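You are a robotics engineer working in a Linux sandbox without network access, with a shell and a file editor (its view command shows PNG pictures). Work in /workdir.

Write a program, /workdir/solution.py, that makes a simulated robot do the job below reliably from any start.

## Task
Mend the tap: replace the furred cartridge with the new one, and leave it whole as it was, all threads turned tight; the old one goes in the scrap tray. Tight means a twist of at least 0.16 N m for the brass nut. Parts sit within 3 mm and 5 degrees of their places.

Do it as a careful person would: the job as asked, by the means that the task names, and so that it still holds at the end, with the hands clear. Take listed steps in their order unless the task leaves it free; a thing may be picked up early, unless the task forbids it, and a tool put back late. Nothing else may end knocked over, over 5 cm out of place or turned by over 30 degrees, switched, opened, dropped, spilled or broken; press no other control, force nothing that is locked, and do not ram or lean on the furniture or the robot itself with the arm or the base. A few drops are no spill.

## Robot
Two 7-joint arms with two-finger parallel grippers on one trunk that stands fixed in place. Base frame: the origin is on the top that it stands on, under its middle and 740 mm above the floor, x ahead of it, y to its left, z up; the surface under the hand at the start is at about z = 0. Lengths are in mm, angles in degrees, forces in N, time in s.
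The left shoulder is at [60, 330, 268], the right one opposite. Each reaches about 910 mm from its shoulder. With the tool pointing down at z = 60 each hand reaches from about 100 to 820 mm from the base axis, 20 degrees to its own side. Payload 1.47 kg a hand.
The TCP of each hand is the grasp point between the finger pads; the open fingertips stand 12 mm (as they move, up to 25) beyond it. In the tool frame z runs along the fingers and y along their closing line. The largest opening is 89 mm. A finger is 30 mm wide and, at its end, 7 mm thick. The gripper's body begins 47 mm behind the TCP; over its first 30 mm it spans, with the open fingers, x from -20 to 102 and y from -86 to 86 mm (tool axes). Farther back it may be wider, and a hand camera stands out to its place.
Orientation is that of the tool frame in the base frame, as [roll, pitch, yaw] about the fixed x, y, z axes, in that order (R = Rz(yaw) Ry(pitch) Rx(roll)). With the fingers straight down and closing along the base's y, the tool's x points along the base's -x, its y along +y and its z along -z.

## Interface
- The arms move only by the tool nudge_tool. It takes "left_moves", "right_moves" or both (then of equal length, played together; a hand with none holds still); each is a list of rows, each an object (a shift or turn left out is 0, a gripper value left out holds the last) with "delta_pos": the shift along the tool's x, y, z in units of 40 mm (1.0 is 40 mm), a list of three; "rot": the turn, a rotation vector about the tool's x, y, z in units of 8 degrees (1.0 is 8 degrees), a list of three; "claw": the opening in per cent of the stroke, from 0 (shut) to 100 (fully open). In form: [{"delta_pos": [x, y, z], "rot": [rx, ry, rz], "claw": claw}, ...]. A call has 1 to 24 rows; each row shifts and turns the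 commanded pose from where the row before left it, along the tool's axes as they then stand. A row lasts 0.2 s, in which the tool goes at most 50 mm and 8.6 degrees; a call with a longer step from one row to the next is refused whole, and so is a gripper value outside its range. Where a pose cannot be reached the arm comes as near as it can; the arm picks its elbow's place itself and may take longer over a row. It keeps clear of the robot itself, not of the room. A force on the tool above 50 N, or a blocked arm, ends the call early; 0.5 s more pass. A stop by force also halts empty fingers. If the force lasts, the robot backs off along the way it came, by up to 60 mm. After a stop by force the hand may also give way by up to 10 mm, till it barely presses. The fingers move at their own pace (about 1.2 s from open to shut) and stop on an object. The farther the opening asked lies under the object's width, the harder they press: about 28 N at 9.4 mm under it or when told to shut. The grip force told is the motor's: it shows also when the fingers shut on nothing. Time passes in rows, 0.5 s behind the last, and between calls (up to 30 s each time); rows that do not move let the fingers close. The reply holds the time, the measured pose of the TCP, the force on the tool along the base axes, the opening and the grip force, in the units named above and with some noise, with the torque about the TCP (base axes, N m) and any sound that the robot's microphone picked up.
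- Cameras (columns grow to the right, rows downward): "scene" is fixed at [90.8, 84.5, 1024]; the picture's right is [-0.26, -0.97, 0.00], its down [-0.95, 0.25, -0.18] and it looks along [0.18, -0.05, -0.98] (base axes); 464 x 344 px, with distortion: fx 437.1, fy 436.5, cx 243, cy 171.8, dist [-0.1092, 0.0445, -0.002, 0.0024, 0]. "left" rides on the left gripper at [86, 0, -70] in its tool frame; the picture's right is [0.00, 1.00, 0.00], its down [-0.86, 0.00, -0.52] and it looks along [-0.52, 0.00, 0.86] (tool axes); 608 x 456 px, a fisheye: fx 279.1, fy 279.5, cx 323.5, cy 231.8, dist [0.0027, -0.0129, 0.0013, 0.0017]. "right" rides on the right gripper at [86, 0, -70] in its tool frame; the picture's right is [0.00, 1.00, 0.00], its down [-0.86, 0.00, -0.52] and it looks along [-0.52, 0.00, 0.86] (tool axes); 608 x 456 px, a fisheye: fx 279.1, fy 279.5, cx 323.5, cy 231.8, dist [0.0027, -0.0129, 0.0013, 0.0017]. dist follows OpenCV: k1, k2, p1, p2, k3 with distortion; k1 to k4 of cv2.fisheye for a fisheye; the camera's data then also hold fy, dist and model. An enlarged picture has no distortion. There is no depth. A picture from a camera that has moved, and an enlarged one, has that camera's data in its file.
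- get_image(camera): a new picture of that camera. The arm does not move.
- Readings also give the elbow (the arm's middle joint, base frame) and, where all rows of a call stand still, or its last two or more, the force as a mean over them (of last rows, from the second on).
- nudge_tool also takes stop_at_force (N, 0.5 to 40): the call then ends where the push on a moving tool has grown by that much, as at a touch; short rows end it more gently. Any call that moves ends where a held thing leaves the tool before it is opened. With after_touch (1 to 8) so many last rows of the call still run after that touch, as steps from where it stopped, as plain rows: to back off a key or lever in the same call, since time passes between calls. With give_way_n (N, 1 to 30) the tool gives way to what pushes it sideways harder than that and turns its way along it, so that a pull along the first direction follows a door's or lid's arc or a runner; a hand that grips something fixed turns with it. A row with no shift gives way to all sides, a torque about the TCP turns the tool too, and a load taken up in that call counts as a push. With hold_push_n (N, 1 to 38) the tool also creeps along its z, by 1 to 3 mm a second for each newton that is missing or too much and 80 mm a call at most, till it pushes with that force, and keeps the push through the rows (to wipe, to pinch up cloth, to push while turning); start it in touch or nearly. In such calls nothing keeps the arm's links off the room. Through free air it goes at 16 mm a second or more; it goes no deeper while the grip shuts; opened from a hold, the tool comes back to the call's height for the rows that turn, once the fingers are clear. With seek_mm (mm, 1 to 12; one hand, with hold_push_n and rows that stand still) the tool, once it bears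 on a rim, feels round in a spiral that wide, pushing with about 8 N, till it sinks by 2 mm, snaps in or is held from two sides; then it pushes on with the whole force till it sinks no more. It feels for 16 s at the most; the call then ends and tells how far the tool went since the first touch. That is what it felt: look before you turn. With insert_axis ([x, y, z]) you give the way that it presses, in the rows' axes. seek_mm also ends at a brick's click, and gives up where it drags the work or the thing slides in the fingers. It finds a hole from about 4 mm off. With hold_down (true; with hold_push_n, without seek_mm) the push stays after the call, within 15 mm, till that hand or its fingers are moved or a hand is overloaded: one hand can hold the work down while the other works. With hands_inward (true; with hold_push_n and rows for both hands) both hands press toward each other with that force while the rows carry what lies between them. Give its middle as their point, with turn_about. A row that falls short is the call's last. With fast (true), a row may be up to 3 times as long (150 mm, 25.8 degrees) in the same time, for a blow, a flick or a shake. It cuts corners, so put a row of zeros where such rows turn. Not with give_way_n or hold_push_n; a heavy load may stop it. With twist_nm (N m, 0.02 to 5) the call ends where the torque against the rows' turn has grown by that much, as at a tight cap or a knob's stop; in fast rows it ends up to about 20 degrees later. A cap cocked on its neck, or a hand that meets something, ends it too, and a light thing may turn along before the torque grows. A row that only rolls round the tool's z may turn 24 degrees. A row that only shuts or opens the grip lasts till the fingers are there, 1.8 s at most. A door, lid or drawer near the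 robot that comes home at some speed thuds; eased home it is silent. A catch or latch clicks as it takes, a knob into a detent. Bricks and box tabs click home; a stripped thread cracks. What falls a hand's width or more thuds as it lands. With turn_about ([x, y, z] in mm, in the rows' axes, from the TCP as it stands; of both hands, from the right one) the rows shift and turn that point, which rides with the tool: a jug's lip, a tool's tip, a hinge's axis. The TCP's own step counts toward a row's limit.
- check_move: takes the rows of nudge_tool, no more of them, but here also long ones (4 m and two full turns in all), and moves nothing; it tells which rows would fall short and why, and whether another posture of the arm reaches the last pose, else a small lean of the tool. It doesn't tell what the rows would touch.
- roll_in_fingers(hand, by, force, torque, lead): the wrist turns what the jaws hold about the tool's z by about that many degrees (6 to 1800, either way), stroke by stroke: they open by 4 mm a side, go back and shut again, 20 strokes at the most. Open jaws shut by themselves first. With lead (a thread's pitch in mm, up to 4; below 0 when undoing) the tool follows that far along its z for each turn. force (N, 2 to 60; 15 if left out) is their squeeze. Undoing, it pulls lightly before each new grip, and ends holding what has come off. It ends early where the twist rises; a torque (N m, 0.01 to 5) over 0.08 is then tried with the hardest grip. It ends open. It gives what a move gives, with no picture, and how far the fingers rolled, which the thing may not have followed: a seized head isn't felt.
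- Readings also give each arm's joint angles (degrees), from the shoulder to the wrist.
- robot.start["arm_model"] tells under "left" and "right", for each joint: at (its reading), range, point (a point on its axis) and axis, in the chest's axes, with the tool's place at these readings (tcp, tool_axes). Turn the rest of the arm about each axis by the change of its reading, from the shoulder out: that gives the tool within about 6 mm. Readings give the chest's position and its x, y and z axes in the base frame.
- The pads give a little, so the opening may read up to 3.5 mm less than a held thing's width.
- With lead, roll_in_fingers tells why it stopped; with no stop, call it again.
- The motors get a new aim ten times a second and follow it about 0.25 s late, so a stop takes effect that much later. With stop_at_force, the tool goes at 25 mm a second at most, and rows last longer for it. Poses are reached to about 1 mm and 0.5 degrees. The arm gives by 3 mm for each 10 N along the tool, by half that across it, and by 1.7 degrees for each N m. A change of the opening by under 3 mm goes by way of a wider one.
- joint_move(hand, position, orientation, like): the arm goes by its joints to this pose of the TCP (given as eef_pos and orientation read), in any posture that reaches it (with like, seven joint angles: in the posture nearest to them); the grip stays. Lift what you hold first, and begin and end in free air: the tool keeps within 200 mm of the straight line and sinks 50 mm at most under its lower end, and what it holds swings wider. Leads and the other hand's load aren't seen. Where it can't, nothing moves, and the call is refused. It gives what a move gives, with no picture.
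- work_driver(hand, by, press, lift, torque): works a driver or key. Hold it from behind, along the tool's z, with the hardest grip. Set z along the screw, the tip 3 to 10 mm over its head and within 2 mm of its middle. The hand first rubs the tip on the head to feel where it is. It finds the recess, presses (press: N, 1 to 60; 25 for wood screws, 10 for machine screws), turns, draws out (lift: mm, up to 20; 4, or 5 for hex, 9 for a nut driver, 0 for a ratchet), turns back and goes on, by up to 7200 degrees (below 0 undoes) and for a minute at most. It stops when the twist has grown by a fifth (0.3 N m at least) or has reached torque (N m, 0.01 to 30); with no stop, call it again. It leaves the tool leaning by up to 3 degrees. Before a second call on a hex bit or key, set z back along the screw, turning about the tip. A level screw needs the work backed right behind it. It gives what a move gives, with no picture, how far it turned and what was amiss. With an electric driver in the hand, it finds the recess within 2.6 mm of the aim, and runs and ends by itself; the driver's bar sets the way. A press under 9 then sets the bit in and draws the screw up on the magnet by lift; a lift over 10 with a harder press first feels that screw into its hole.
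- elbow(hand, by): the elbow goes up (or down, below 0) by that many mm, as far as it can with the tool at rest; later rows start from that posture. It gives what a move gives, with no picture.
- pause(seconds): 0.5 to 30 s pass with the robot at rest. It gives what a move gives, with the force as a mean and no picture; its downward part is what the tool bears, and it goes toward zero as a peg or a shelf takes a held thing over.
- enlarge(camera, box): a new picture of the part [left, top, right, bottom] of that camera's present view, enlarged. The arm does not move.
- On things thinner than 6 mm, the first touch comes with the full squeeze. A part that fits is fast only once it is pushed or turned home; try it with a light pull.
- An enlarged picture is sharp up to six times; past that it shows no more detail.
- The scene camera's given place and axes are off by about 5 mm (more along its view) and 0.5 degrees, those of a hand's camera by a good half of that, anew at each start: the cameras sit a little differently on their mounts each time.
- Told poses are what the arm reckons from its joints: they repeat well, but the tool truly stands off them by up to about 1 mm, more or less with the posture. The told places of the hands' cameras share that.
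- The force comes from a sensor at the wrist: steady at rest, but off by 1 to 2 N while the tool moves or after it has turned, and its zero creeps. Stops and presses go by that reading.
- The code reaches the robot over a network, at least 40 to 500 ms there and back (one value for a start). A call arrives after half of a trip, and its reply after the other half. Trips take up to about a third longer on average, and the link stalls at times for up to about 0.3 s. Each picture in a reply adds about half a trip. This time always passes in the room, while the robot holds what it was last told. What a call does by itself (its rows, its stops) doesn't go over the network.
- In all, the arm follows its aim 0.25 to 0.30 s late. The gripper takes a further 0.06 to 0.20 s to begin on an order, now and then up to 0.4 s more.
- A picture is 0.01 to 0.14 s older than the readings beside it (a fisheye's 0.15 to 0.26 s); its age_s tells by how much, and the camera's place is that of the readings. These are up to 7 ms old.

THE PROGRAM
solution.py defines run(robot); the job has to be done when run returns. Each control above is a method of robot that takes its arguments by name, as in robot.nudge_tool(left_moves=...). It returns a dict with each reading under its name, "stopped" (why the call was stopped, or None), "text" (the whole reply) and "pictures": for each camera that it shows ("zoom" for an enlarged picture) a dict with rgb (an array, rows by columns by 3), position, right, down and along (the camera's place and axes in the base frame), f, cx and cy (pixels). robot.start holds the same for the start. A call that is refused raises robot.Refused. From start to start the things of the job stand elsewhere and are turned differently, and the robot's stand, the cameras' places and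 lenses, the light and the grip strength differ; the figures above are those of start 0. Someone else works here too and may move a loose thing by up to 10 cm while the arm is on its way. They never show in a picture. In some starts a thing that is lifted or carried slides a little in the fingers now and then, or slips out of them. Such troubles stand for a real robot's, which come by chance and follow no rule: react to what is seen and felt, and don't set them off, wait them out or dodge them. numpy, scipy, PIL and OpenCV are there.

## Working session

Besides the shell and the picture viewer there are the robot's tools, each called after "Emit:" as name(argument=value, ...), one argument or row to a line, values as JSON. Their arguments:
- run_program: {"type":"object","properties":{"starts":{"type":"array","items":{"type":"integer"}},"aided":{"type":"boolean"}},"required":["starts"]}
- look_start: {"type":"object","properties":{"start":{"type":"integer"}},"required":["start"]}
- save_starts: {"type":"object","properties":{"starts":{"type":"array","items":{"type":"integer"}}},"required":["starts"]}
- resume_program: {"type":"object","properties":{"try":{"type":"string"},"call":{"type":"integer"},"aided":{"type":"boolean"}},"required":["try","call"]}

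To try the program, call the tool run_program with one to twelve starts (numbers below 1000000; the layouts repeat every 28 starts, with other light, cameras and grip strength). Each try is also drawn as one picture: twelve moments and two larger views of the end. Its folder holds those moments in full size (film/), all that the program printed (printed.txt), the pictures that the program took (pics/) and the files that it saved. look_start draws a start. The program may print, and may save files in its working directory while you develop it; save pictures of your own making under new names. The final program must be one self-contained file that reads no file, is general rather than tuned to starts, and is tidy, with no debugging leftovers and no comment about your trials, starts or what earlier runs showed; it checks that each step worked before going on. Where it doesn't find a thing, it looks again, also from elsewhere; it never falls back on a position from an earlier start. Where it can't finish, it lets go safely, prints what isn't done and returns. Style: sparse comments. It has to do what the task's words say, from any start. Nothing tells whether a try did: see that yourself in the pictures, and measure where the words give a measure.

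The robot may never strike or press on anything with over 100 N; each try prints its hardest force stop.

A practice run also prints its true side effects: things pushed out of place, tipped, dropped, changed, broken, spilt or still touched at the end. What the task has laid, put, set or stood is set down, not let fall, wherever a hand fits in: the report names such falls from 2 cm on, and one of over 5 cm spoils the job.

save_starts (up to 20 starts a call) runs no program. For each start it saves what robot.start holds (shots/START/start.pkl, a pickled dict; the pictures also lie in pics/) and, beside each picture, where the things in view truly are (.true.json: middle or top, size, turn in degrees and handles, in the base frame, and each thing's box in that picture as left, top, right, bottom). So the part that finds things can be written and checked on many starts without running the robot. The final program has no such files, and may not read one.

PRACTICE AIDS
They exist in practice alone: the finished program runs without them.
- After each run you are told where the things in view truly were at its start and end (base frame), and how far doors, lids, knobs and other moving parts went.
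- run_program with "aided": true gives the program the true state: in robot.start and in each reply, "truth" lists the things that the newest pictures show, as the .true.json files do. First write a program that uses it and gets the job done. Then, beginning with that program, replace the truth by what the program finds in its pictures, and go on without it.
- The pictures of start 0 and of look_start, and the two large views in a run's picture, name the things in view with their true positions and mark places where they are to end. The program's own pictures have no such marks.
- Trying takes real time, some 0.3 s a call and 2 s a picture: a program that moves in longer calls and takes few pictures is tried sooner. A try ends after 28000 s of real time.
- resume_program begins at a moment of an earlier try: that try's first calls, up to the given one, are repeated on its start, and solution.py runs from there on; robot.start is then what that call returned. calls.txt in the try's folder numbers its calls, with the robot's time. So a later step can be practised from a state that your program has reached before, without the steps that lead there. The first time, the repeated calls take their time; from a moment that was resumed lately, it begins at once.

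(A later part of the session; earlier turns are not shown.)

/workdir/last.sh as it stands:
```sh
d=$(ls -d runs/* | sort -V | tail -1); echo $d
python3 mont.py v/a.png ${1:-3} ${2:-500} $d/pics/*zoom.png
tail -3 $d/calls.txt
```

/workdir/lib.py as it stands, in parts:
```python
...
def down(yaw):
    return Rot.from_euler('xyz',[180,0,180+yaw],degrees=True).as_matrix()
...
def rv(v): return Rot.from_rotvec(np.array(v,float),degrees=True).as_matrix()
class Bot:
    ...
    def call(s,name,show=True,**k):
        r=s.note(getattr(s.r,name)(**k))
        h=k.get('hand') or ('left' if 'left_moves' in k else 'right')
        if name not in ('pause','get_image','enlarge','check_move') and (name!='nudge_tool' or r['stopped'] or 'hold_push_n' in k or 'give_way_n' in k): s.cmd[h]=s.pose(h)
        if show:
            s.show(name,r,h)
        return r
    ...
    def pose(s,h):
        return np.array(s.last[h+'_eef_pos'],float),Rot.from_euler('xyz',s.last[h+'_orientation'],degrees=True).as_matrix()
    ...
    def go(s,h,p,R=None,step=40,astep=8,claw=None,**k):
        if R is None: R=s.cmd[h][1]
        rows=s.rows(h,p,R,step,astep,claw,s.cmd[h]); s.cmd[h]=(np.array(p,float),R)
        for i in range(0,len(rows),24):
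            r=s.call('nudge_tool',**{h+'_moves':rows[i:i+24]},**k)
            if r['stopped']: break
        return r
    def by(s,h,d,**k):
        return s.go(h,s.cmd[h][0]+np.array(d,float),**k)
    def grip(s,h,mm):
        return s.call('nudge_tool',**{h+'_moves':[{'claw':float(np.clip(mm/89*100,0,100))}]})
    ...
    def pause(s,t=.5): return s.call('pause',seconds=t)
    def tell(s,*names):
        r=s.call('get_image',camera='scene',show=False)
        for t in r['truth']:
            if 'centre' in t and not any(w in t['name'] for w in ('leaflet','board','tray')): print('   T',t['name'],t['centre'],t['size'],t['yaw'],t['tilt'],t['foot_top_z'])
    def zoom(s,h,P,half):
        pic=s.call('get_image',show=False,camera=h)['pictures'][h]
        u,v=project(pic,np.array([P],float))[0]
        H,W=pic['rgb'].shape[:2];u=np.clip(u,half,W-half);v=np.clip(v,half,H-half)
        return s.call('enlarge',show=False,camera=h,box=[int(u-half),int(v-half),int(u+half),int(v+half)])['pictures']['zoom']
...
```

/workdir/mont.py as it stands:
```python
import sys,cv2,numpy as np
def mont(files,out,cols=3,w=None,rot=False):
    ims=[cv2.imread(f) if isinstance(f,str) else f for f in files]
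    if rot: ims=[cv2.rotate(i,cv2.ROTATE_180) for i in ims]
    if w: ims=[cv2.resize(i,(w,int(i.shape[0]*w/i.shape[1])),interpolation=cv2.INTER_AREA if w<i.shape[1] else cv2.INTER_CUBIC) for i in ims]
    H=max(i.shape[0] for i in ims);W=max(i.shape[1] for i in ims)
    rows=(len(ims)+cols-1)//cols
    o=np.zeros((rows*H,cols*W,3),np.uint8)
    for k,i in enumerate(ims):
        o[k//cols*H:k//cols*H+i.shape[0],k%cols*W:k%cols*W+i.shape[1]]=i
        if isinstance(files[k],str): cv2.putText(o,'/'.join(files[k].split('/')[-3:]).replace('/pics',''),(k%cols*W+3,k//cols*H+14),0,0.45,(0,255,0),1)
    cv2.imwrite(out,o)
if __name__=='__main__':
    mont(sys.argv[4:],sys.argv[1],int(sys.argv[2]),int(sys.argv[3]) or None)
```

View /workdir/v/a.png

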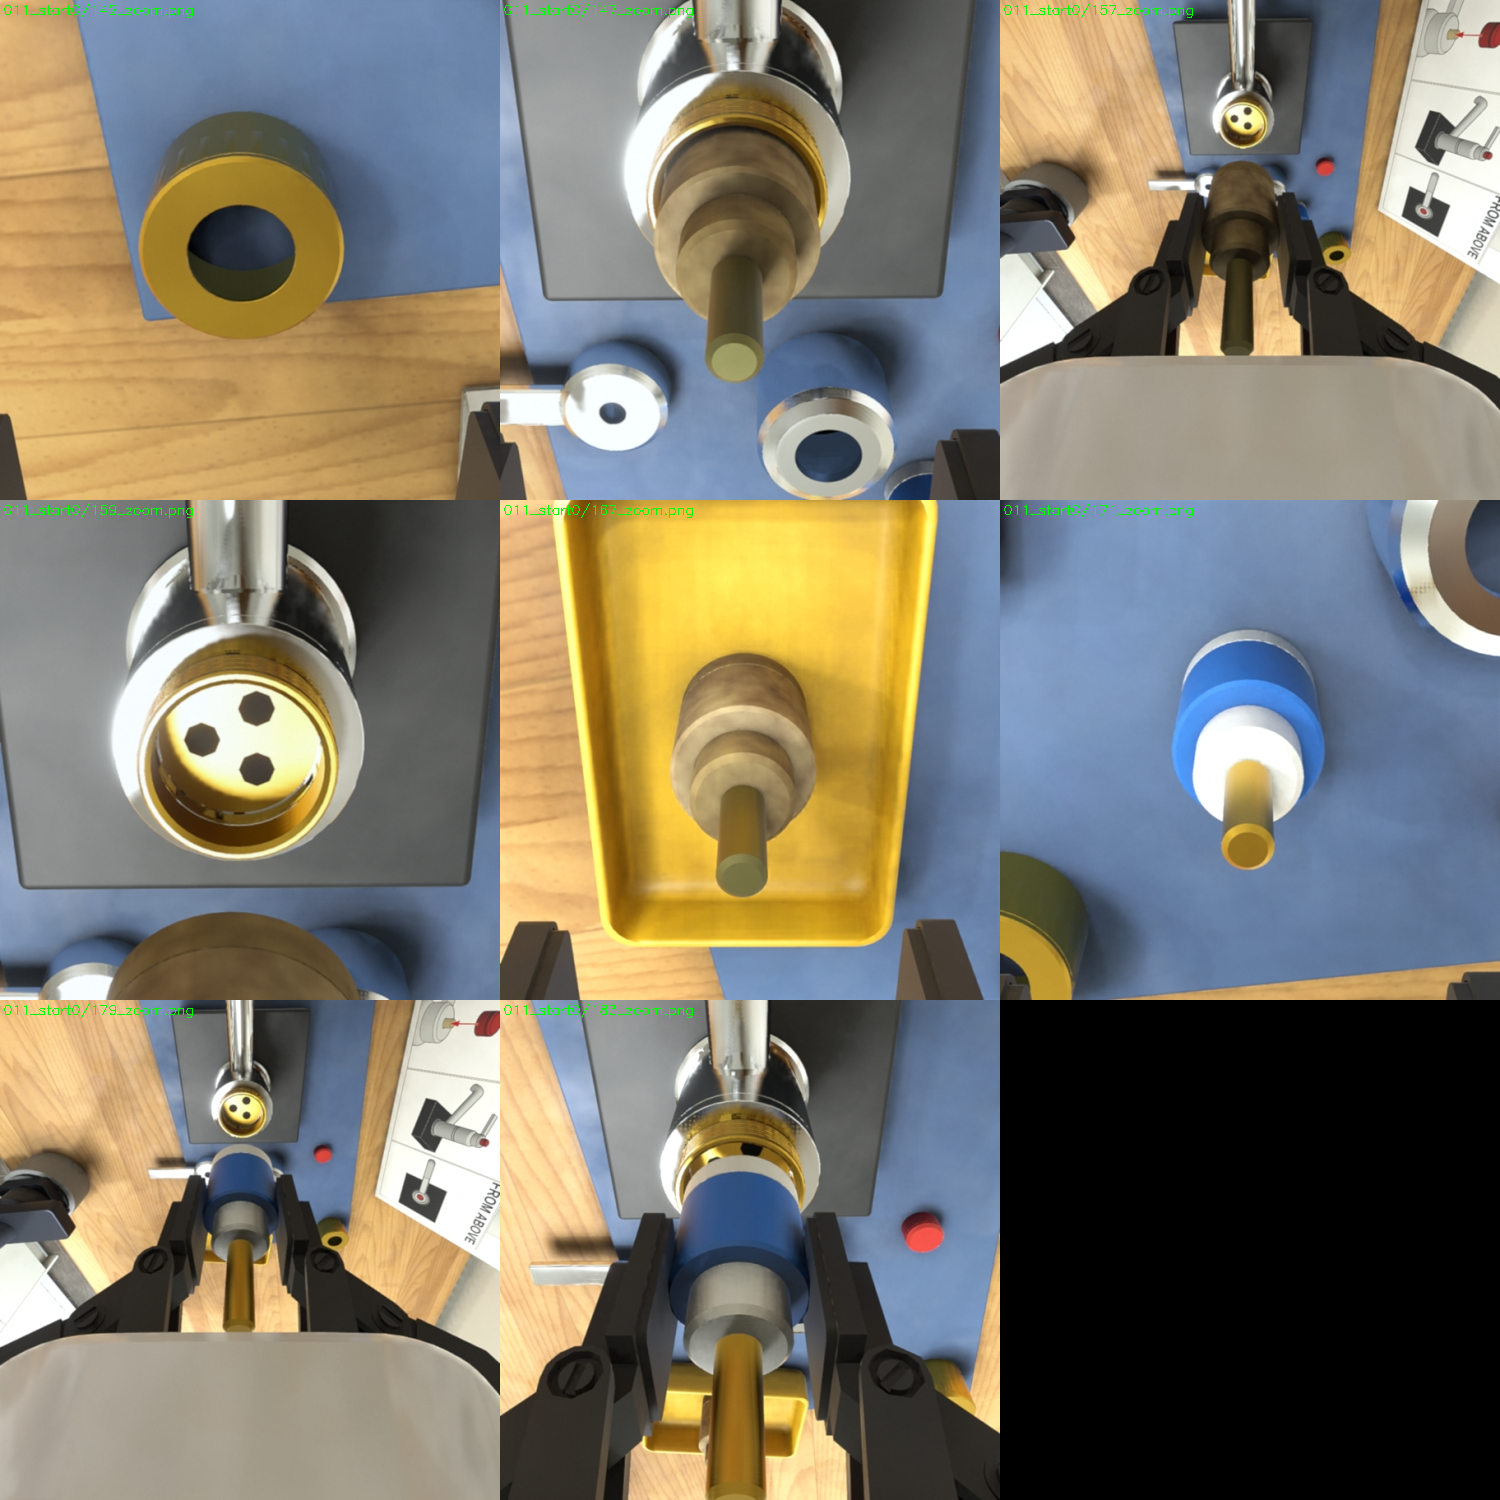

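```bash
cd /workdir; cat > exp.py <<'E'
def run(robot):
    b=Bot(robot);h='right'
    A=np.array([316.3,131,0.]);R=down(-96);R0=down(-6)
    def roll(deg,dz,step=22,**k):
        n=int(np.ceil(abs(deg)/step))
        p,R=b.cmd[h]
        b.cmd[h]=(p+[0,0,dz],R@rv([0,0,deg]))
        return b.call('nudge_tool',right_moves=[{'rot':[0,0,deg/n/8],'delta_pos':[0,0,-dz/n/40]}]*n,**k)
    def pick(x,y,z,w,up=265):
        b.go(h,[x,y,b.cmd[h][0][2]],R0,claw=w/.89)
        b.go(h,[x,y,z+5],R0,step=30)
        b.go(h,[x,y,z],R0,step=1.5)
        b.grip(h,0)
        b.go(h,[x,y,up],R0)
    b.grip(h,52)
    b.go(h,A+[0,0,265],R)
    pick(440,-151,8+13+23.3,66)
    b.go(h,A+[0,0,265],R0)
    b.go(h,A+[0,0,245],R0,step=4)
    b.go(h,A+[0,0,210],R0,step=3,stop_at_force=4)
    b.go(h,A+[0,0,190],R0,step=2,stop_at_force=4)
    b.go(h,A+[0,0,163],R0,step=1.2,stop_at_force=4)
    b.tell()
    b.call('nudge_tool',right_moves=[{}]*3,hold_push_n=5)
    b.go(h,[A[0],A[1],b.cmd[h][0][2]],R0,step=1)
    for i in range(8):
        r=roll(240,-1,step=16,twist_nm=.15)
        b.tell()
        if r['stopped']: break
        b.grip(h,62)
        roll(-240,0)
        b.grip(h,0)
    b.pause()
    for i in range(5):
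        r=roll(4,0,step=2)
        if abs(r['right_moment'][2])>.36: break
    b.tell()
E
cat lib.py exp.py > solution.py
```

```text
(no output)
```

Emit:
resume_program(
  try="011_start0",
  call=151,
  aided=true,
)

```text
start 0: the program ran to its end; ended at 401 s after 41 calls; force stops 0; side effects: mixer nut is still touched; picture: runs/012_start0/film.png
truly, at the start (base frame, mm): mixer tap middle [321.0, 179.0, 72.0], turned -96.0 degrees; new cartridge middle [377.0, -71.0, 50.0], turned 25.0 degrees; chrome shroud middle [316.0, 131.0, 146.0], turned -96.0 degrees; tap lever middle [319.0, 165.0, 181.0], turned -96.0 degrees; lever cap middle [316.0, 131.0, 198.0], turned -96.0 degrees; scrap tray top [267.0, -156.0, 12.0], turned 79.0 degrees; mixer tap leaflet middle [612.0, 118.0, 133.0], turned -91.0 degrees; blue work board middle [343.0, 94.0, 4.0], turned -89.0 degrees; scrap tray middle [267.0, -156.0, 22.0], turned 79.0 degrees
truly, at the end (base frame, mm): mixer tap middle [321.0, 178.0, 72.0], turned -96.0 degrees; new cartridge middle [317.0, 130.0, 159.0], turned -64.0 degrees; chrome shroud middle [335.0, -11.0, 31.0], turned -6.0 degrees; tap lever middle [216.0, 2.0, 18.0], turned -6.0 degrees; brass nut middle [317.0, 131.0, 144.0], turned -153.0 degrees; lever cap middle [420.0, 8.0, 15.0], turned -6.0 degrees; furred cartridge middle [267.0, -157.0, 54.0], turned -10.0 degrees; scrap tray top [267.0, -156.0, 12.0], turned 79.0 degrees; blue work board middle [343.0, 93.0, 4.0], turned -89.0 degrees; mixer tap leaflet middle [612.0, 118.0, 133.0], turned -91.0 degrees; scrap tray middle [267.0, -156.0, 22.0], turned 79.0 degrees
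0, 84.0] -64.0 0 [117.0, 201.0]
   T chrome shroud [335.0, -11.0, 31.0] [54.0, 54.0, 46.0] -6.0 0 [8.0, 54.0]
   T tap lever [216.0, 3.0, 18.0] [112.0, 44.0, 20.0] -6.0 0 [8.0, 28.0]
   T brass nut [317.0, 131.0, 144.0] [48.0, 48.0, 33.0] -33.0 0 [128.0, 161.0]
   T lever cap [420.0, 8.0, 15.0] [24.0, 24.0, 14.0] -6.0 0 [8.0, 22.0]
   T furred cartridge [267.0, -157.0, 54.0] [35.0, 35.0, 84.0] -10.0 0 [12.0, 96.0]
nudge_tool t=389.2 r [315.2, 132.7, 159.4] [179.9, 0.3, -66.5] F [1.6, -1.4, 4.7] M [0.2, 0.22, 0.0] w 62.4 g 0.1 J7 129.4 
nudge_tool t=392.2 r [317.5, 129.0, 157.7] [-179.9, -0.2, 174.0] F [0.5, -0.6, -0.1] M [0.08, 0.06, 0.0] w 62.4 g 0.1 J7 -103.3 
nudge_tool t=394.3 r [317.1, 131.4, 158.8] [-180.0, 0.1, 173.9] F [1.8, 3.8, 0.1] M [0.2, 0.02, -0.02] w 47.2 g 27.5 J7 -102.8 
nudge_tool t=396.7 r [315.2, 130.2, 158.4] [180.0, 0.1, 64.4] F [0.8, 0.6, 5.4] M [0.11, 0.06, -0.31] w 46.7 g 25.5 J7 2.4 stopped in row 9 (right hand): the torque grew by the amount asked; the commanded pose is now the measured one
   T mixer tap [321.0, 178.0, 72.0] [245.0, 140.0, 127.0] -95.0 0 [8.0, 135.0]
   T new cartridge [317.0, 130.0, 159.0] [35.0, 35.0, 84.0] -64.0 0 [117.0, 201.0]
   T chrome shroud [335.0, -11.0, 31.0] [54.0, 54.0, 46.0] -6.0 0 [8.0, 54.0]
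   T tap lever [216.0, 2.0, 18.0] [112.0, 44.0, 20.0] -6.0 0 [8.0, 28.0]
   T brass nut [317.0, 131.0, 144.0] [48.0, 48.0, 33.0] -150.0 0 [127.0, 160.0]
   T lever cap [420.0, 8.0, 15.0] [24.0, 24.0, 14.0] -6.0 0 [8.0, 22.0]
   T furred cartridge [267.0, -157.0, 54.0] [35.0, 35.0, 84.0] -10.0 0 [12.0, 96.0]
pause t=398.2 r [315.2, 130.2, 158.4] [-180.0, 0.1, 64.6] F [1.4, 0.3, 4.6] M [0.13, 0.09, -0.31] w 46.7 g 25.8 J7 2.2 
nudge_tool t=399.4 r [315.1, 130.3, 158.4] [180.0, 0.1, 61.9] F [1.5, -1.2, 5.3] M [0.09, 0.16, 0.23] w 46.7 g 25.4 J7 4.9 
nudge_tool t=400.5 r [315.2, 130.5, 158.4] [-180.0, 0.1, 58.5] F [1.7, -0.9, 4.9] M [0.15, 0.16, 0.52] w 46.7 g 26.2 J7 8.2 
   T mixer tap [321.0, 178.0, 72.0] [245.0, 140.0, 127.0] -95.0 0 [8.0, 135.0]
   T new cartridge [317.0, 130.0, 159.0] [35.0, 35.0, 84.0] -64.0 0 [117.0, 201.0]
   T chrome shroud [335.0, -11.0, 31.0] [54.0, 54.0, 46.0] -6.0 0 [8.0, 54.0]
   T tap lever [216.0, 2.0, 18.0] [112.0, 44.0, 20.0] -6.0 0 [8.0, 28.0]
   T brass nut [317.0, 131.0, 144.0] [48.0, 48.0, 33.0] -153.0 0 [127.0, 160.0]
   T lever cap [420.0, 8.0, 15.0] [24.0, 24.0, 14.0] -6.0 0 [8.0, 22.0]
   T furred cartridge [267.0, -157.0, 54.0] [35.0, 35.0, 84.0] -10.0 0 [12.0, 96.0]
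```

```bash
cd /workdir; d=$(ls -d runs/* | tail -1); tail -2 $d/calls.txt; cat $d/printed.txt | grep -v "T mixer\|T chrome\|T tap\|T lever\|T furred\|T new" | cut -c1-250
```

```text
191 400.5 s nudge_tool
192 400.8 s get_image
nudge_tool t=319.7 r [315.6, 130.7, 165.2] [179.9, -0.2, 84.2] F [0.0, 0.0, 0.1] M [0.01, 0.0, 0.01] w 51.2 g 0.0 J7 -16.8 
nudge_tool t=321.0 r [317.0, 130.4, 264.8] [179.9, -0.2, 84.1] F [0.0, 0.0, -0.4] M [-0.01, 0.01, 0.0] w 51.2 g 0.2 J7 -19.2 
nudge_tool t=324.2 r [439.5, -151.4, 264.9] [179.9, -0.1, 173.8] F [-0.8, 1.0, -4.2] M [-0.13, -0.11, 0.01] w 66.4 g 0.0 J7 -149.9 
nudge_tool t=326.5 r [439.6, -151.8, 48.9] [-180.0, -0.1, 173.6] F [-0.8, 1.0, -4.2] M [-0.14, -0.11, 0.02] w 66.4 g 0.0 J7 -146.8 
nudge_tool t=328.1 r [439.9, -151.4, 43.8] [-180.0, 0.0, 173.6] F [-0.5, 0.8, -4.2] M [-0.12, -0.08, 0.02] w 66.4 g 0.1 J7 -146.5 
nudge_tool t=330.2 r [440.0, -151.3, 43.9] [-180.0, 0.0, 174.0] F [-1.1, 1.0, -3.8] M [-0.11, -0.11, 0.01] w 46.7 g 27.3 J7 -146.9 
nudge_tool t=332.3 r [439.4, -151.4, 265.3] [-180.0, -0.1, 174.0] F [-0.7, 0.9, -5.6] M [-0.12, -0.1, 0.02] w 46.7 g 27.5 J7 -150.2 
nudge_tool t=334.6 r [316.2, 130.9, 265.5] [-180.0, 0.0, 174.0] F [-0.8, 0.5, -5.1] M [-0.06, -0.11, 0.02] w 46.7 g 27.4 J7 -109.1 
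nudge_tool t=336.4 r [316.3, 131.3, 245.1] [-180.0, -0.1, 174.0] F [-0.5, 0.7, -5.3] M [-0.09, -0.08, 0.02] w 46.7 g 27.9 J7 -108.9 
nudge_tool t=339.6 r [316.7, 130.5, 209.6] [-180.0, 0.0, 174.0] F [0.2, 0.1, -1.0] M [-0.03, 0.02, 0.0] w 46.7 g 27.6 J7 -108.2 
nudge_tool t=342.3 r [316.5, 130.0, 189.8] [-180.0, -0.1, 174.0] F [-0.1, -0.2, -0.8] M [0.04, -0.01, 0.0] w 46.7 g 27.9 J7 -107.7 
nudge_tool t=347.1 r [315.5, 131.8, 168.2] [179.8, 0.0, 174.0] F [1.6, 4.7, -2.9] M [0.02, 0.02, 0.03] w 46.7 g 27.3 J7 -106.9 stopped in row 20 (right hand): the force on the tool changed by as much as was asked; the commanded pose now lies on the r
   T brass nut [316.0, 131.0, 148.0] [48.0, 48.0, 33.0] -153.0 0 [132.0, 165.0]
nudge_tool t=349.1 r [315.6, 131.8, 168.2] [179.8, 0.0, 174.0] F [-2.1, 0.8, 4.9] M [-0.05, 0.06, -0.02] w 46.7 g 27.1 J7 -106.9 
nudge_tool t=350.2 r [315.6, 131.8, 168.2] [179.8, 0.0, 174.1] F [-2.5, 3.7, 4.1] M [-0.08, 0.04, -0.02] w 46.7 g 27.7 J7 -107.0 
nudge_tool t=354.0 r [315.6, 132.1, 167.1] [179.9, 0.2, -65.7] F [-1.2, 0.7, 10.5] M [0.22, 0.19, 0.02] w 46.7 g 28.0 J7 127.1 
   T brass nut [316.0, 131.0, 147.0] [48.0, 48.0, 33.0] -32.0 0 [131.0, 164.0]
nudge_tool t=356.5 r [315.5, 132.1, 167.0] [-180.0, 0.2, -65.7] F [0.9, -1.2, 4.9] M [0.17, 0.13, -0.01] w 62.4 g 0.0 J7 127.2 
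nudge_tool t=359.5 r [316.8, 129.8, 162.8] [-179.8, 0.0, 174.2] F [-0.4, 0.0, -0.4] M [0.01, -0.06, 0.0] w 62.4 g 0.1 J7 -105.6 
nudge_tool t=361.5 r [317.4, 131.6, 163.8] [-180.0, 0.1, 174.1] F [1.4, 3.2, -0.1] M [0.25, -0.03, -0.02] w 47.7 g 27.9 J7 -105.5 
nudge_tool t=365.3 r [314.9, 133.5, 162.7] [180.0, 0.3, -66.1] F [-0.9, 6.9, 4.7] M [0.29, 0.09, 0.01] w 47.7 g 27.5 J7 128.4 
   T brass nut [316.0, 131.0, 146.0] [48.0, 48.0, 33.0] 87.0 0 [130.0, 163.0]
nudge_tool t=367.4 r [314.9, 133.4, 162.6] [180.0, 0.2, -66.4] F [1.3, -0.9, 4.6] M [0.13, 0.18, -0.01] w 62.1 g 0.0 J7 128.7 
nudge_tool t=370.4 r [317.0, 129.3, 160.6] [-179.8, 0.2, 174.2] F [-0.1, -0.3, 0.2] M [0.04, -0.02, 0.0] w 62.1 g 0.0 J7 -104.4 
nudge_tool t=372.4 r [317.6, 131.6, 162.7] [179.9, 0.2, 174.0] F [1.4, 3.7, 0.2] M [0.19, -0.01, -0.02] w 47.7 g 27.3 J7 -104.2 
nudge_tool t=376.2 r [314.9, 133.3, 161.6] [179.9, 0.3, -66.1] F [-1.2, 5.6, 6.5] M [0.3, 0.08, 0.0] w 47.7 g 27.0 J7 128.7 
   T brass nut [316.0, 131.0, 145.0] [48.0, 48.0, 33.0] -153.0 0 [129.0, 162.0]
nudge_tool t=378.3 r [314.9, 133.3, 161.5] [-180.0, 0.3, -66.3] F [0.6, -0.9, 4.7] M [0.12, 0.08, -0.01] w 62.1 g 0.0 J7 129.0 
nudge_tool t=381.3 r [316.7, 129.4, 159.8] [-179.8, 0.0, 174.3] F [-0.5, 0.2, -0.2] M [-0.05, -0.06, 0.01] w 62.1 g 0.1 J7 -103.9 
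nudge_tool t=383.4 r [317.0, 131.4, 160.8] [-180.0, 0.1, 174.0] F [1.0, 4.1, -0.3] M [0.14, -0.07, 0.01] w 46.7 g 27.4 J7 -103.5 
nudge_tool t=387.1 r [315.2, 132.8, 159.5] [-180.0, 0.3, -66.1] F [-0.4, 6.5, 4.9] M [0.26, 0.15, 0.02] w 46.7 g 27.2 J7 129.0 
   T brass nut [317.0, 131.0, 144.0] [48.0, 48.0, 33.0] -33.0 0 [128.0, 161.0]
nudge_tool t=389.2 r [315.2, 132.7, 159.4] [179.9, 0.3, -66.5] F [1.6, -1.4, 4.7] M [0.2, 0.22, 0.0] w 62.4 g 0.1 J7 129.4 
nudge_tool t=392.2 r [317.5, 129.0, 157.7] [-179.9, -0.2, 174.0] F [0.5, -0.6, -0.1] M [0.08, 0.06, 0.0] w 62.4 g 0.1 J7 -103.3 
nudge_tool t=394.3 r [317.1, 131.4, 158.8] [-180.0, 0.1, 173.9] F [1.8, 3.8, 0.1] M [0.2, 0.02, -0.02] w 47.2 g 27.5 J7 -102.8 
nudge_tool t=396.7 r [315.2, 130.2, 158.4] [180.0, 0.1, 64.4] F [0.8, 0.6, 5.4] M [0.11, 0.06, -0.31] w 46.7 g 25.5 J7 2.4 stopped in row 9 (right hand): the torque grew by the amount asked; the commanded pose is now the measured one
   T brass nut [317.0, 131.0, 144.0] [48.0, 48.0, 33.0] -150.0 0 [127.0, 160.0]
pause t=398.2 r [315.2, 130.2, 158.4] [-180.0, 0.1, 64.6] F [1.4, 0.3, 4.6] M [0.13, 0.09, -0.31] w 46.7 g 25.8 J7 2.2 
nudge_tool t=399.4 r [315.1, 130.3, 158.4] [180.0, 0.1, 61.9] F [1.5, -1.2, 5.3] M [0.09, 0.16, 0.23] w 46.7 g 25.4 J7 4.9 
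nudge_tool t=400.5 r [315.2, 130.5, 158.4] [-180.0, 0.1, 58.5] F [1.7, -0.9, 4.9] M [0.15, 0.16, 0.52] w 46.7 g 26.2 J7 8.2 
   T brass nut [317.0, 131.0, 144.0] [48.0, 48.0, 33.0] -153.0 0 [127.0, 160.0]
```

```bash
cd /workdir; cat > exp.py <<'E'
def run(robot):
    b=Bot(robot);h='right'
    A=np.array([316.0,130.5,0.]);R=down(-96);R0=down(-6)
    def pick(x,y,z,w,up=265):
        b.go(h,[x,y,b.cmd[h][0][2]],R0,claw=w/.89)
        b.go(h,[x,y,z+5],R0,step=30)
        b.go(h,[x,y,z],R0,step=1.5)
        b.grip(h,0)
        b.go(h,[x,y,up],R0)
    b.grip(h,62)
    b.cmd[h]=b.pose(h)
    b.go(h,A+[0,0,265],R)
    b.cmd[h]=b.pose(h)
    pick(335,-10.5,8+20+22.4,72)
    b.go(h,A+[0,0,265],R)
    b.go(h,A+[0,0,225],R,step=4,stop_at_force=4)
    b.go(h,A+[0,0,190],R,step=2,stop_at_force=4)
    b.go(h,A+[0,0,160],R,step=1.5,stop_at_force=4)
    b.tell()
    b.grip(h,72)
    b.cmd[h]=b.pose(h)
    b.go(h,A+[0,0,265],R)
    pick(250,-.5,8+2+23.8,62)
    b.go(h,A+[0,0,245],R)
    b.zoom(h,A+[0,0,205],130)
    b.go(h,A+[0,0,232],R,step=2)
    b.go(h,A+[0,0,190],R,step=1.8,stop_at_force=4)
    b.tell()
    b.grip(h,60)
    b.cmd[h]=b.pose(h)
    b.go(h,A+[0,0,265],R)
    b.zoom(h,A+[0,0,190],70)
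    pick(419.7,8.5,8+2.5+25.3,42)
    b.go(h,A+[0,0,250],R)
    b.go(h,A+[0,0,232],R,step=2)
    b.zoom(h,A+[0,0,205],80)
    b.go(h,A+[0,0,214],R,step=1,stop_at_force=4)
    b.tell()
    for i in range(8):
        r=b.by(h,[0,0,-1],step=.5)
        if r['right_contact_force'][2]>22: break
    b.tell()
    b.grip(h,42)
    b.go(h,A+[0,0,290],R)
    b.zoom(h,A+[0,0,190],70)
    b.tell()
E
cat lib.py exp.py > solution.py
```

```text
(no output)
```

Emit:
resume_program(
  try="012_start0",
  call=191,
  aided=true,
)

```text
start 0: the program ran to its end; ended at 493 s after 54 calls; force stops 0; side effects: none; picture: runs/013_start0/film.png
truly, at the start (base frame, mm): mixer tap middle [321.0, 179.0, 72.0], turned -96.0 degrees; new cartridge middle [377.0, -71.0, 50.0], turned 25.0 degrees; chrome shroud middle [316.0, 131.0, 146.0], turned -96.0 degrees; tap lever middle [319.0, 165.0, 181.0], turned -96.0 degrees; lever cap middle [316.0, 131.0, 198.0], turned -96.0 degrees; scrap tray top [267.0, -156.0, 12.0], turned 79.0 degrees; mixer tap leaflet middle [612.0, 118.0, 133.0], turned -91.0 degrees; blue work board middle [343.0, 94.0, 4.0], turned -89.0 degrees; scrap tray middle [267.0, -156.0, 22.0], turned 79.0 degrees
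truly, at the end (base frame, mm): mixer tap middle [321.0, 179.0, 72.0], turned -96.0 degrees; new cartridge middle [317.0, 131.0, 159.0], turned 41.0 degrees; chrome shroud middle [317.0, 130.0, 146.0], turned -96.0 degrees; tap lever middle [320.0, 164.0, 181.0], turned -96.0 degrees; brass nut middle [435.0, -149.0, 25.0], turned -149.0 degrees; lever cap middle [316.0, 131.0, 198.0], turned -96.0 degrees; furred cartridge middle [267.0, -157.0, 54.0], turned -10.0 degrees; scrap tray top [267.0, -156.0, 12.0], turned 79.0 degrees; blue work board middle [343.0, 94.0, 4.0], turned -89.0 degrees; mixer tap leaflet middle [612.0, 118.0, 133.0], turned -91.0 degrees; scrap tray middle [267.0, -156.0, 22.0], turned 79.0 degrees
192.0, 207.0]
   T furred cartridge [267.0, -157.0, 54.0] [35.0, 35.0, 84.0] -10.0 0 [12.0, 96.0]
nudge_tool t=480.4 r [315.6, 131.2, 221.2] [180.0, 0.2, 84.1] F [-0.1, -0.1, 2.3] M [0.02, 0.0, 0.01] w 24.0 g 27.9 J7 -18.3 
nudge_tool t=481.6 r [315.5, 131.0, 221.2] [179.9, 0.0, 84.1] F [0.2, 0.7, 3.7] M [0.03, 0.0, 0.01] w 24.0 g 27.7 J7 -18.3 
nudge_tool t=482.7 r [315.6, 131.3, 221.1] [179.9, 0.1, 84.1] F [-0.6, -1.0, 5.7] M [0.0, 0.0, 0.01] w 24.0 g 28.6 J7 -18.2 
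nudge_tool t=484.0 r [315.7, 131.3, 221.1] [179.9, 0.0, 84.1] F [-0.5, -0.4, 7.0] M [0.0, 0.0, 0.01] w 24.0 g 28.2 J7 -18.3 
nudge_tool t=485.1 r [315.7, 131.4, 221.0] [179.8, 0.0, 84.1] F [-0.9, -0.9, 8.6] M [-0.04, 0.01, 0.01] w 24.0 g 28.0 J7 -18.3 
nudge_tool t=486.3 r [315.9, 131.8, 221.1] [179.8, 0.0, 84.1] F [-1.6, -1.5, 10.1] M [-0.07, -0.03, 0.01] w 24.0 g 28.3 J7 -18.2 
nudge_tool t=487.4 r [315.6, 131.5, 219.8] [179.9, 0.1, 84.1] F [-2.5, -3.1, 11.3] M [-0.12, 0.05, 0.0] w 24.0 g 27.7 J7 -18.2 heard: snap
nudge_tool t=488.6 r [315.6, 131.4, 219.8] [179.9, 0.0, 84.2] F [-3.5, -3.2, 12.7] M [-0.1, 0.08, -0.01] w 24.0 g 27.7 J7 -18.3 
   T mixer tap [321.0, 179.0, 72.0] [245.0, 140.0, 127.0] -96.0 0 [8.0, 135.0]
   T new cartridge [317.0, 131.0, 159.0] [35.0, 35.0, 84.0] 41.0 0 [117.0, 201.0]
   T chrome shroud [317.0, 130.0, 146.0] [54.0, 54.0, 46.0] -96.0 0 [123.0, 169.0]
   T tap lever [320.0, 164.0, 181.0] [112.0, 44.0, 20.0] -96.0 1 [170.0, 191.0]
   T brass nut [435.0, -149.0, 25.0] [48.0, 48.0, 33.0] -149.0 0 [8.0, 41.0]
   T lever cap [316.0, 131.0, 198.0] [24.0, 24.0, 14.0] -96.0 0 [191.0, 205.0]
   T furred cartridge [267.0, -157.0, 54.0] [35.0, 35.0, 84.0] -10.0 0 [12.0, 96.0]
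nudge_tool t=490.7 r [315.6, 131.4, 219.7] [180.0, 0.0, 84.2] F [0.1, 0.0, 0.2] M [0.01, 0.01, 0.0] w 41.9 g 0.1 J7 -18.3 
nudge_tool t=491.9 r [316.2, 130.2, 288.8] [179.9, 0.0, 84.1] F [0.1, 0.2, -0.3] M [-0.03, 0.01, 0.0] w 41.9 g 0.0 J7 -19.5 
   T mixer tap [321.0, 179.0, 72.0] [245.0, 140.0, 127.0] -96.0 0 [8.0, 135.0]
   T new cartridge [317.0, 131.0, 159.0] [35.0, 35.0, 84.0] 41.0 0 [117.0, 201.0]
   T chrome shroud [317.0, 130.0, 146.0] [54.0, 54.0, 46.0] -96.0 0 [123.0, 169.0]
   T tap lever [320.0, 164.0, 181.0] [112.0, 44.0, 20.0] -96.0 1 [170.0, 192.0]
   T brass nut [435.0, -149.0, 25.0] [48.0, 48.0, 33.0] -149.0 0 [8.0, 41.0]
   T lever cap [316.0, 131.0, 198.0] [24.0, 24.0, 14.0] -96.0 0 [191.0, 205.0]
   T furred cartridge [267.0, -157.0, 54.0] [35.0, 35.0, 84.0] -10.0 0 [12.0, 96.0]
```

```bash
cd /workdir; sh last.sh 2 600; d=$(ls -d runs/* | tail -1); cat $d/printed.txt | grep -v "T mixer\|T brass\|T furred\|T new" | cut -c1-170
```

```text
runs/013_start0
243 492.1 s get_image
244 492.5 s enlarge
245 492.8 s get_image
nudge_tool t=398.6 r [315.8, 128.8, 214.3] [-179.9, 0.1, -73.9] F [0.9, -1.1, 4.4] M [0.16, 0.12, -0.02] w 62.4 g 0.1 J7 136.6 
nudge_tool t=403.4 r [316.3, 131.6, 263.9] [-179.9, 0.0, 84.1] F [1.2, -1.3, 4.2] M [0.2, 0.17, 0.0] w 62.4 g 0.1 J7 -20.3 
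nudge_tool t=406.6 r [334.1, -11.3, 263.8] [179.9, 0.1, 173.8] F [0.0, -0.1, 0.1] M [0.0, 0.01, -0.01] w 72.3 g 0.0 J7 -126.9 
nudge_tool t=408.7 r [334.8, -10.8, 55.8] [-180.0, 0.1, 173.6] F [0.2, 0.0, 0.6] M [0.0, 0.02, 0.0] w 72.3 g 0.0 J7 -121.1 
nudge_tool t=410.3 r [334.5, -11.1, 51.0] [179.9, 0.2, 173.6] F [-0.1, 0.3, 0.3] M [-0.03, -0.03, -0.01] w 72.3 g 0.0 J7 -120.8 
nudge_tool t=411.8 r [334.5, -11.0, 51.1] [-180.0, 0.2, 173.6] F [-0.1, -0.1, 0.6] M [0.02, -0.02, -0.01] w 54.1 g 27.5 J7 -120.7 
nudge_tool t=413.9 r [334.3, -11.3, 265.5] [-180.0, 0.1, 173.6] F [0.2, -0.4, 0.1] M [0.06, 0.03, 0.0] w 54.1 g 26.8 J7 -127.0 
nudge_tool t=417.1 r [315.3, 130.3, 265.7] [-179.9, 0.1, 83.9] F [1.1, -0.9, 4.1] M [0.13, 0.14, -0.01] w 54.1 g 27.6 J7 -19.7 
nudge_tool t=419.8 r [315.7, 129.8, 225.2] [-179.9, 0.1, 84.0] F [-0.1, -0.3, 0.0] M [0.05, -0.02, 0.01] w 54.1 g 27.1 J7 -19.3 
nudge_tool t=424.2 r [315.8, 130.0, 190.9] [-179.9, 0.1, 84.0] F [0.2, 0.0, -0.1] M [-0.01, 0.04, -0.01] w 54.1 g 26.8 J7 -18.6 
nudge_tool t=428.9 r [316.3, 130.1, 165.9] [-179.9, 0.1, 84.0] F [-0.1, -0.1, 0.0] M [0.05, -0.01, 0.01] w 54.1 g 27.6 J7 -18.0 stopped in row 20 (right hand): the force 
   T chrome shroud [317.0, 130.0, 146.0] [54.0, 54.0, 46.0] -96.0 0 [123.0, 169.0]
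   T tap lever [216.0, 3.0, 18.0] [112.0, 44.0, 20.0] -6.0 0 [8.0, 28.0]
   T lever cap [420.0, 8.0, 15.0] [24.0, 24.0, 14.0] -6.0 0 [8.0, 22.0]
nudge_tool t=430.6 r [316.3, 130.1, 165.9] [-179.9, 0.1, 84.0] F [-0.2, -0.1, -0.5] M [0.02, -0.03, 0.0] w 72.0 g 0.0 J7 -18.0 
nudge_tool t=432.0 r [315.1, 130.2, 264.7] [179.9, -0.3, 84.0] F [0.5, -0.1, -0.7] M [0.01, 0.07, -0.01] w 72.0 g 0.0 J7 -19.8 
nudge_tool t=435.1 r [248.5, 0.1, 264.6] [179.9, 0.2, 174.2] F [-1.1, 0.8, -4.7] M [-0.11, -0.17, 0.0] w 62.1 g 0.1 J7 -119.5 
nudge_tool t=437.5 r [249.4, 0.3, 38.4] [180.0, 0.2, 174.0] F [-0.9, 1.1, -4.8] M [-0.15, -0.13, 0.0] w 62.1 g 0.0 J7 -110.2 
nudge_tool t=439.0 r [249.7, 0.0, 33.4] [180.0, 0.2, 173.9] F [-1.0, 0.3, -4.5] M [-0.04, -0.14, 0.01] w 62.1 g 0.1 J7 -109.6 
nudge_tool t=441.1 r [249.7, 0.0, 33.5] [180.0, 0.2, 173.9] F [-1.1, 0.6, -4.4] M [-0.06, -0.14, 0.0] w 44.0 g 27.1 J7 -109.6 
nudge_tool t=443.0 r [247.9, -1.0, 264.0] [180.0, 0.1, 174.0] F [-0.9, 0.8, -5.3] M [-0.12, -0.14, 0.0] w 44.0 g 27.7 J7 -119.5 
nudge_tool t=446.2 r [315.5, 130.2, 244.2] [179.7, -0.2, 83.8] F [-0.2, -0.2, -1.0] M [0.03, -0.03, 0.01] w 44.0 g 27.2 J7 -19.0 
nudge_tool t=449.1 r [315.5, 130.2, 230.7] [179.7, -0.2, 83.9] F [-0.2, -0.3, -1.4] M [0.03, -0.03, 0.0] w 44.0 g 27.3 J7 -18.8 
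nudge_tool t=454.2 r [315.6, 130.6, 196.4] [179.7, -0.3, 83.9] F [0.0, -0.1, -0.1] M [0.0, 0.01, 0.0] w 44.0 g 27.7 J7 -18.0 stopped in row 22 (right hand): the force on 
   T chrome shroud [317.0, 130.0, 146.0] [54.0, 54.0, 46.0] -96.0 0 [123.0, 169.0]
   T tap lever [320.0, 164.0, 181.0] [112.0, 44.0, 20.0] -96.0 0 [171.0, 191.0]
   T lever cap [420.0, 8.0, 15.0] [24.0, 24.0, 14.0] -6.0 0 [8.0, 22.0]
nudge_tool t=456.0 r [315.6, 130.6, 196.3] [179.7, -0.3, 83.9] F [0.2, -0.2, -0.4] M [0.03, 0.03, 0.0] w 60.5 g 0.0 J7 -18.0 
nudge_tool t=457.1 r [315.7, 130.6, 265.5] [179.8, -0.1, 83.9] F [0.6, -0.2, -0.3] M [0.04, 0.08, -0.01] w 60.5 g 0.0 J7 -19.3 
nudge_tool t=460.9 r [419.3, 8.5, 265.4] [-180.0, -0.1, 173.8] F [-0.9, 0.7, -4.7] M [-0.1, -0.13, -0.01] w 42.4 g 0.1 J7 -129.4 
nudge_tool t=463.3 r [419.1, 7.9, 40.9] [-179.8, -0.1, 173.6] F [-1.1, 0.6, -4.2] M [-0.09, -0.16, 0.01] w 42.4 g 0.0 J7 -121.0 
nudge_tool t=464.9 r [419.4, 8.2, 36.6] [-179.9, -0.1, 173.7] F [-0.4, 0.6, -4.4] M [-0.1, -0.05, 0.0] w 42.4 g 0.0 J7 -120.7 
nudge_tool t=466.4 r [419.5, 8.2, 36.8] [-179.9, 0.0, 174.1] F [-0.7, 0.8, -4.2] M [-0.13, -0.1, 0.0] w 24.0 g 28.3 J7 -121.0 
nudge_tool t=468.5 r [419.2, 8.9, 266.3] [-179.9, 0.0, 174.1] F [-0.6, 0.4, -4.2] M [-0.06, -0.09, 0.01] w 24.0 g 28.2 J7 -129.4 
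nudge_tool t=471.6 r [316.1, 130.7, 250.2] [180.0, 0.2, 84.0] F [0.6, -0.7, -0.5] M [0.1, 0.07, -0.01] w 24.0 g 28.3 J7 -18.8 
nudge_tool t=474.2 r [315.6, 130.9, 232.3] [180.0, 0.2, 84.1] F [0.2, -0.4, -0.2] M [0.07, 0.03, 0.0] w 24.0 g 27.9 J7 -18.5 
nudge_tool t=478.9 r [315.4, 131.0, 221.3] [180.0, 0.2, 84.1] F [-0.1, 0.1, 1.0] M [0.05, 0.0, 0.01] w 24.0 g 28.0 J7 -18.3 stopped in row 16 (right hand): the force on t
   T chrome shroud [317.0, 130.0, 146.0] [54.0, 54.0, 46.0] -96.0 0 [123.0, 169.0]
   T tap lever [320.0, 164.0, 180.0] [112.0, 44.0, 20.0] -96.0 3 [167.0, 193.0]
   T lever cap [316.0, 131.0, 200.0] [24.0, 24.0, 14.0] -96.0 0 [192.0, 207.0]
nudge_tool t=480.4 r [315.6, 131.2, 221.2] [180.0, 0.2, 84.1] F [-0.1, -0.1, 2.3] M [0.02, 0.0, 0.01] w 24.0 g 27.9 J7 -18.3 
nudge_tool t=481.6 r [315.5, 131.0, 221.2] [179.9, 0.0, 84.1] F [0.2, 0.7, 3.7] M [0.03, 0.0, 0.01] w 24.0 g 27.7 J7 -18.3 
nudge_tool t=482.7 r [315.6, 131.3, 221.1] [179.9, 0.1, 84.1] F [-0.6, -1.0, 5.7] M [0.0, 0.0, 0.01] w 24.0 g 28.6 J7 -18.2 
nudge_tool t=484.0 r [315.7, 131.3, 221.1] [179.9, 0.0, 84.1] F [-0.5, -0.4, 7.0] M [0.0, 0.0, 0.01] w 24.0 g 28.2 J7 -18.3 
nudge_tool t=485.1 r [315.7, 131.4, 221.0] [179.8, 0.0, 84.1] F [-0.9, -0.9, 8.6] M [-0.04, 0.01, 0.01] w 24.0 g 28.0 J7 -18.3 
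nudge_tool t=486.3 r [315.9, 131.8, 221.1] [179.8, 0.0, 84.1] F [-1.6, -1.5, 10.1] M [-0.07, -0.03, 0.01] w 24.0 g 28.3 J7 -18.2 
nudge_tool t=487.4 r [315.6, 131.5, 219.8] [179.9, 0.1, 84.1] F [-2.5, -3.1, 11.3] M [-0.12, 0.05, 0.0] w 24.0 g 27.7 J7 -18.2 heard: snap
nudge_tool t=488.6 r [315.6, 131.4, 219.8] [179.9, 0.0, 84.2] F [-3.5, -3.2, 12.7] M [-0.1, 0.08, -0.01] w 24.0 g 27.7 J7 -18.3 
   T chrome shroud [317.0, 130.0, 146.0] [54.0, 54.0, 46.0] -96.0 0 [123.0, 169.0]
   T tap lever [320.0, 164.0, 181.0] [112.0, 44.0, 20.0] -96.0 1 [170.0, 191.0]
   T lever cap [316.0, 131.0, 198.0] [24.0, 24.0, 14.0] -96.0 0 [191.0, 205.0]
nudge_tool t=490.7 r [315.6, 131.4, 219.7] [180.0, 0.0, 84.2] F [0.1, 0.0, 0.2] M [0.01, 0.01, 0.0] w 41.9 g 0.1 J7 -18.3 
nudge_tool t=491.9 r [316.2, 130.2, 288.8] [179.9, 0.0, 84.1] F [0.1, 0.2, -0.3] M [-0.03, 0.01, 0.0] w 41.9 g 0.0 J7 -19.5 
   T chrome shroud [317.0, 130.0, 146.0] [54.0, 54.0, 46.0] -96.0 0 [123.0, 169.0]
   T tap lever [320.0, 164.0, 181.0] [112.0, 44.0, 20.0] -96.0 1 [170.0, 192.0]
   T lever cap [316.0, 131.0, 198.0] [24.0, 24.0, 14.0] -96.0 0 [191.0, 205.0]
```

View /workdir/v/a.png

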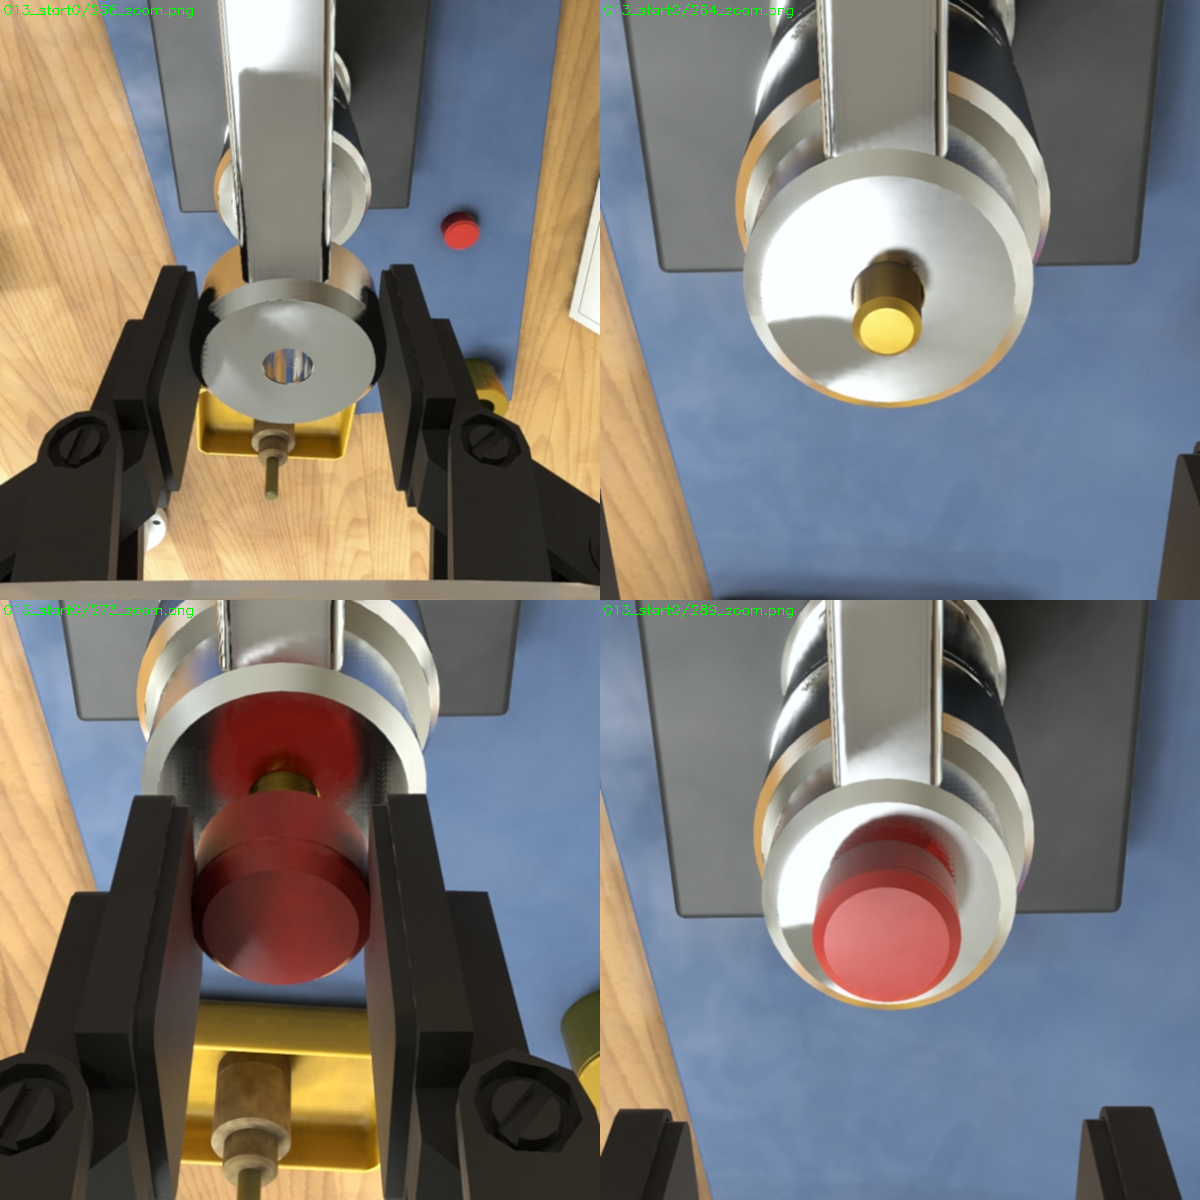

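```bash
cd /workdir; diff <(head -191 runs/012_start0/calls.txt) <(head -191 runs/013_start0/calls.txt) | head -20; ls runs/013_start0/film
```

```text
159c159
< 159 334.6 s nudge_tool
---
> 159 334.7 s nudge_tool
161,191c161,191
< 161 339.6 s nudge_tool
< 162 342.3 s nudge_tool
< 163 347.1 s nudge_tool
< 164 347.6 s get_image
< 165 349.1 s nudge_tool
< 166 350.2 s nudge_tool
< 167 354.0 s nudge_tool
< 168 354.2 s get_image
< 169 356.5 s nudge_tool
< 170 359.5 s nudge_tool
< 171 361.5 s nudge_tool
< 172 365.3 s nudge_tool
< 173 365.5 s get_image
< 174 367.4 s nudge_tool
< 175 370.4 s nudge_tool
00_314s.png
01_330s.png
02_349s.png
03_387s.png
04_409s.png
05_429s.png
06_454s.png
07_454s.png
08_479s.png
09_489s.png
10_493s.png
11_493s.png
```

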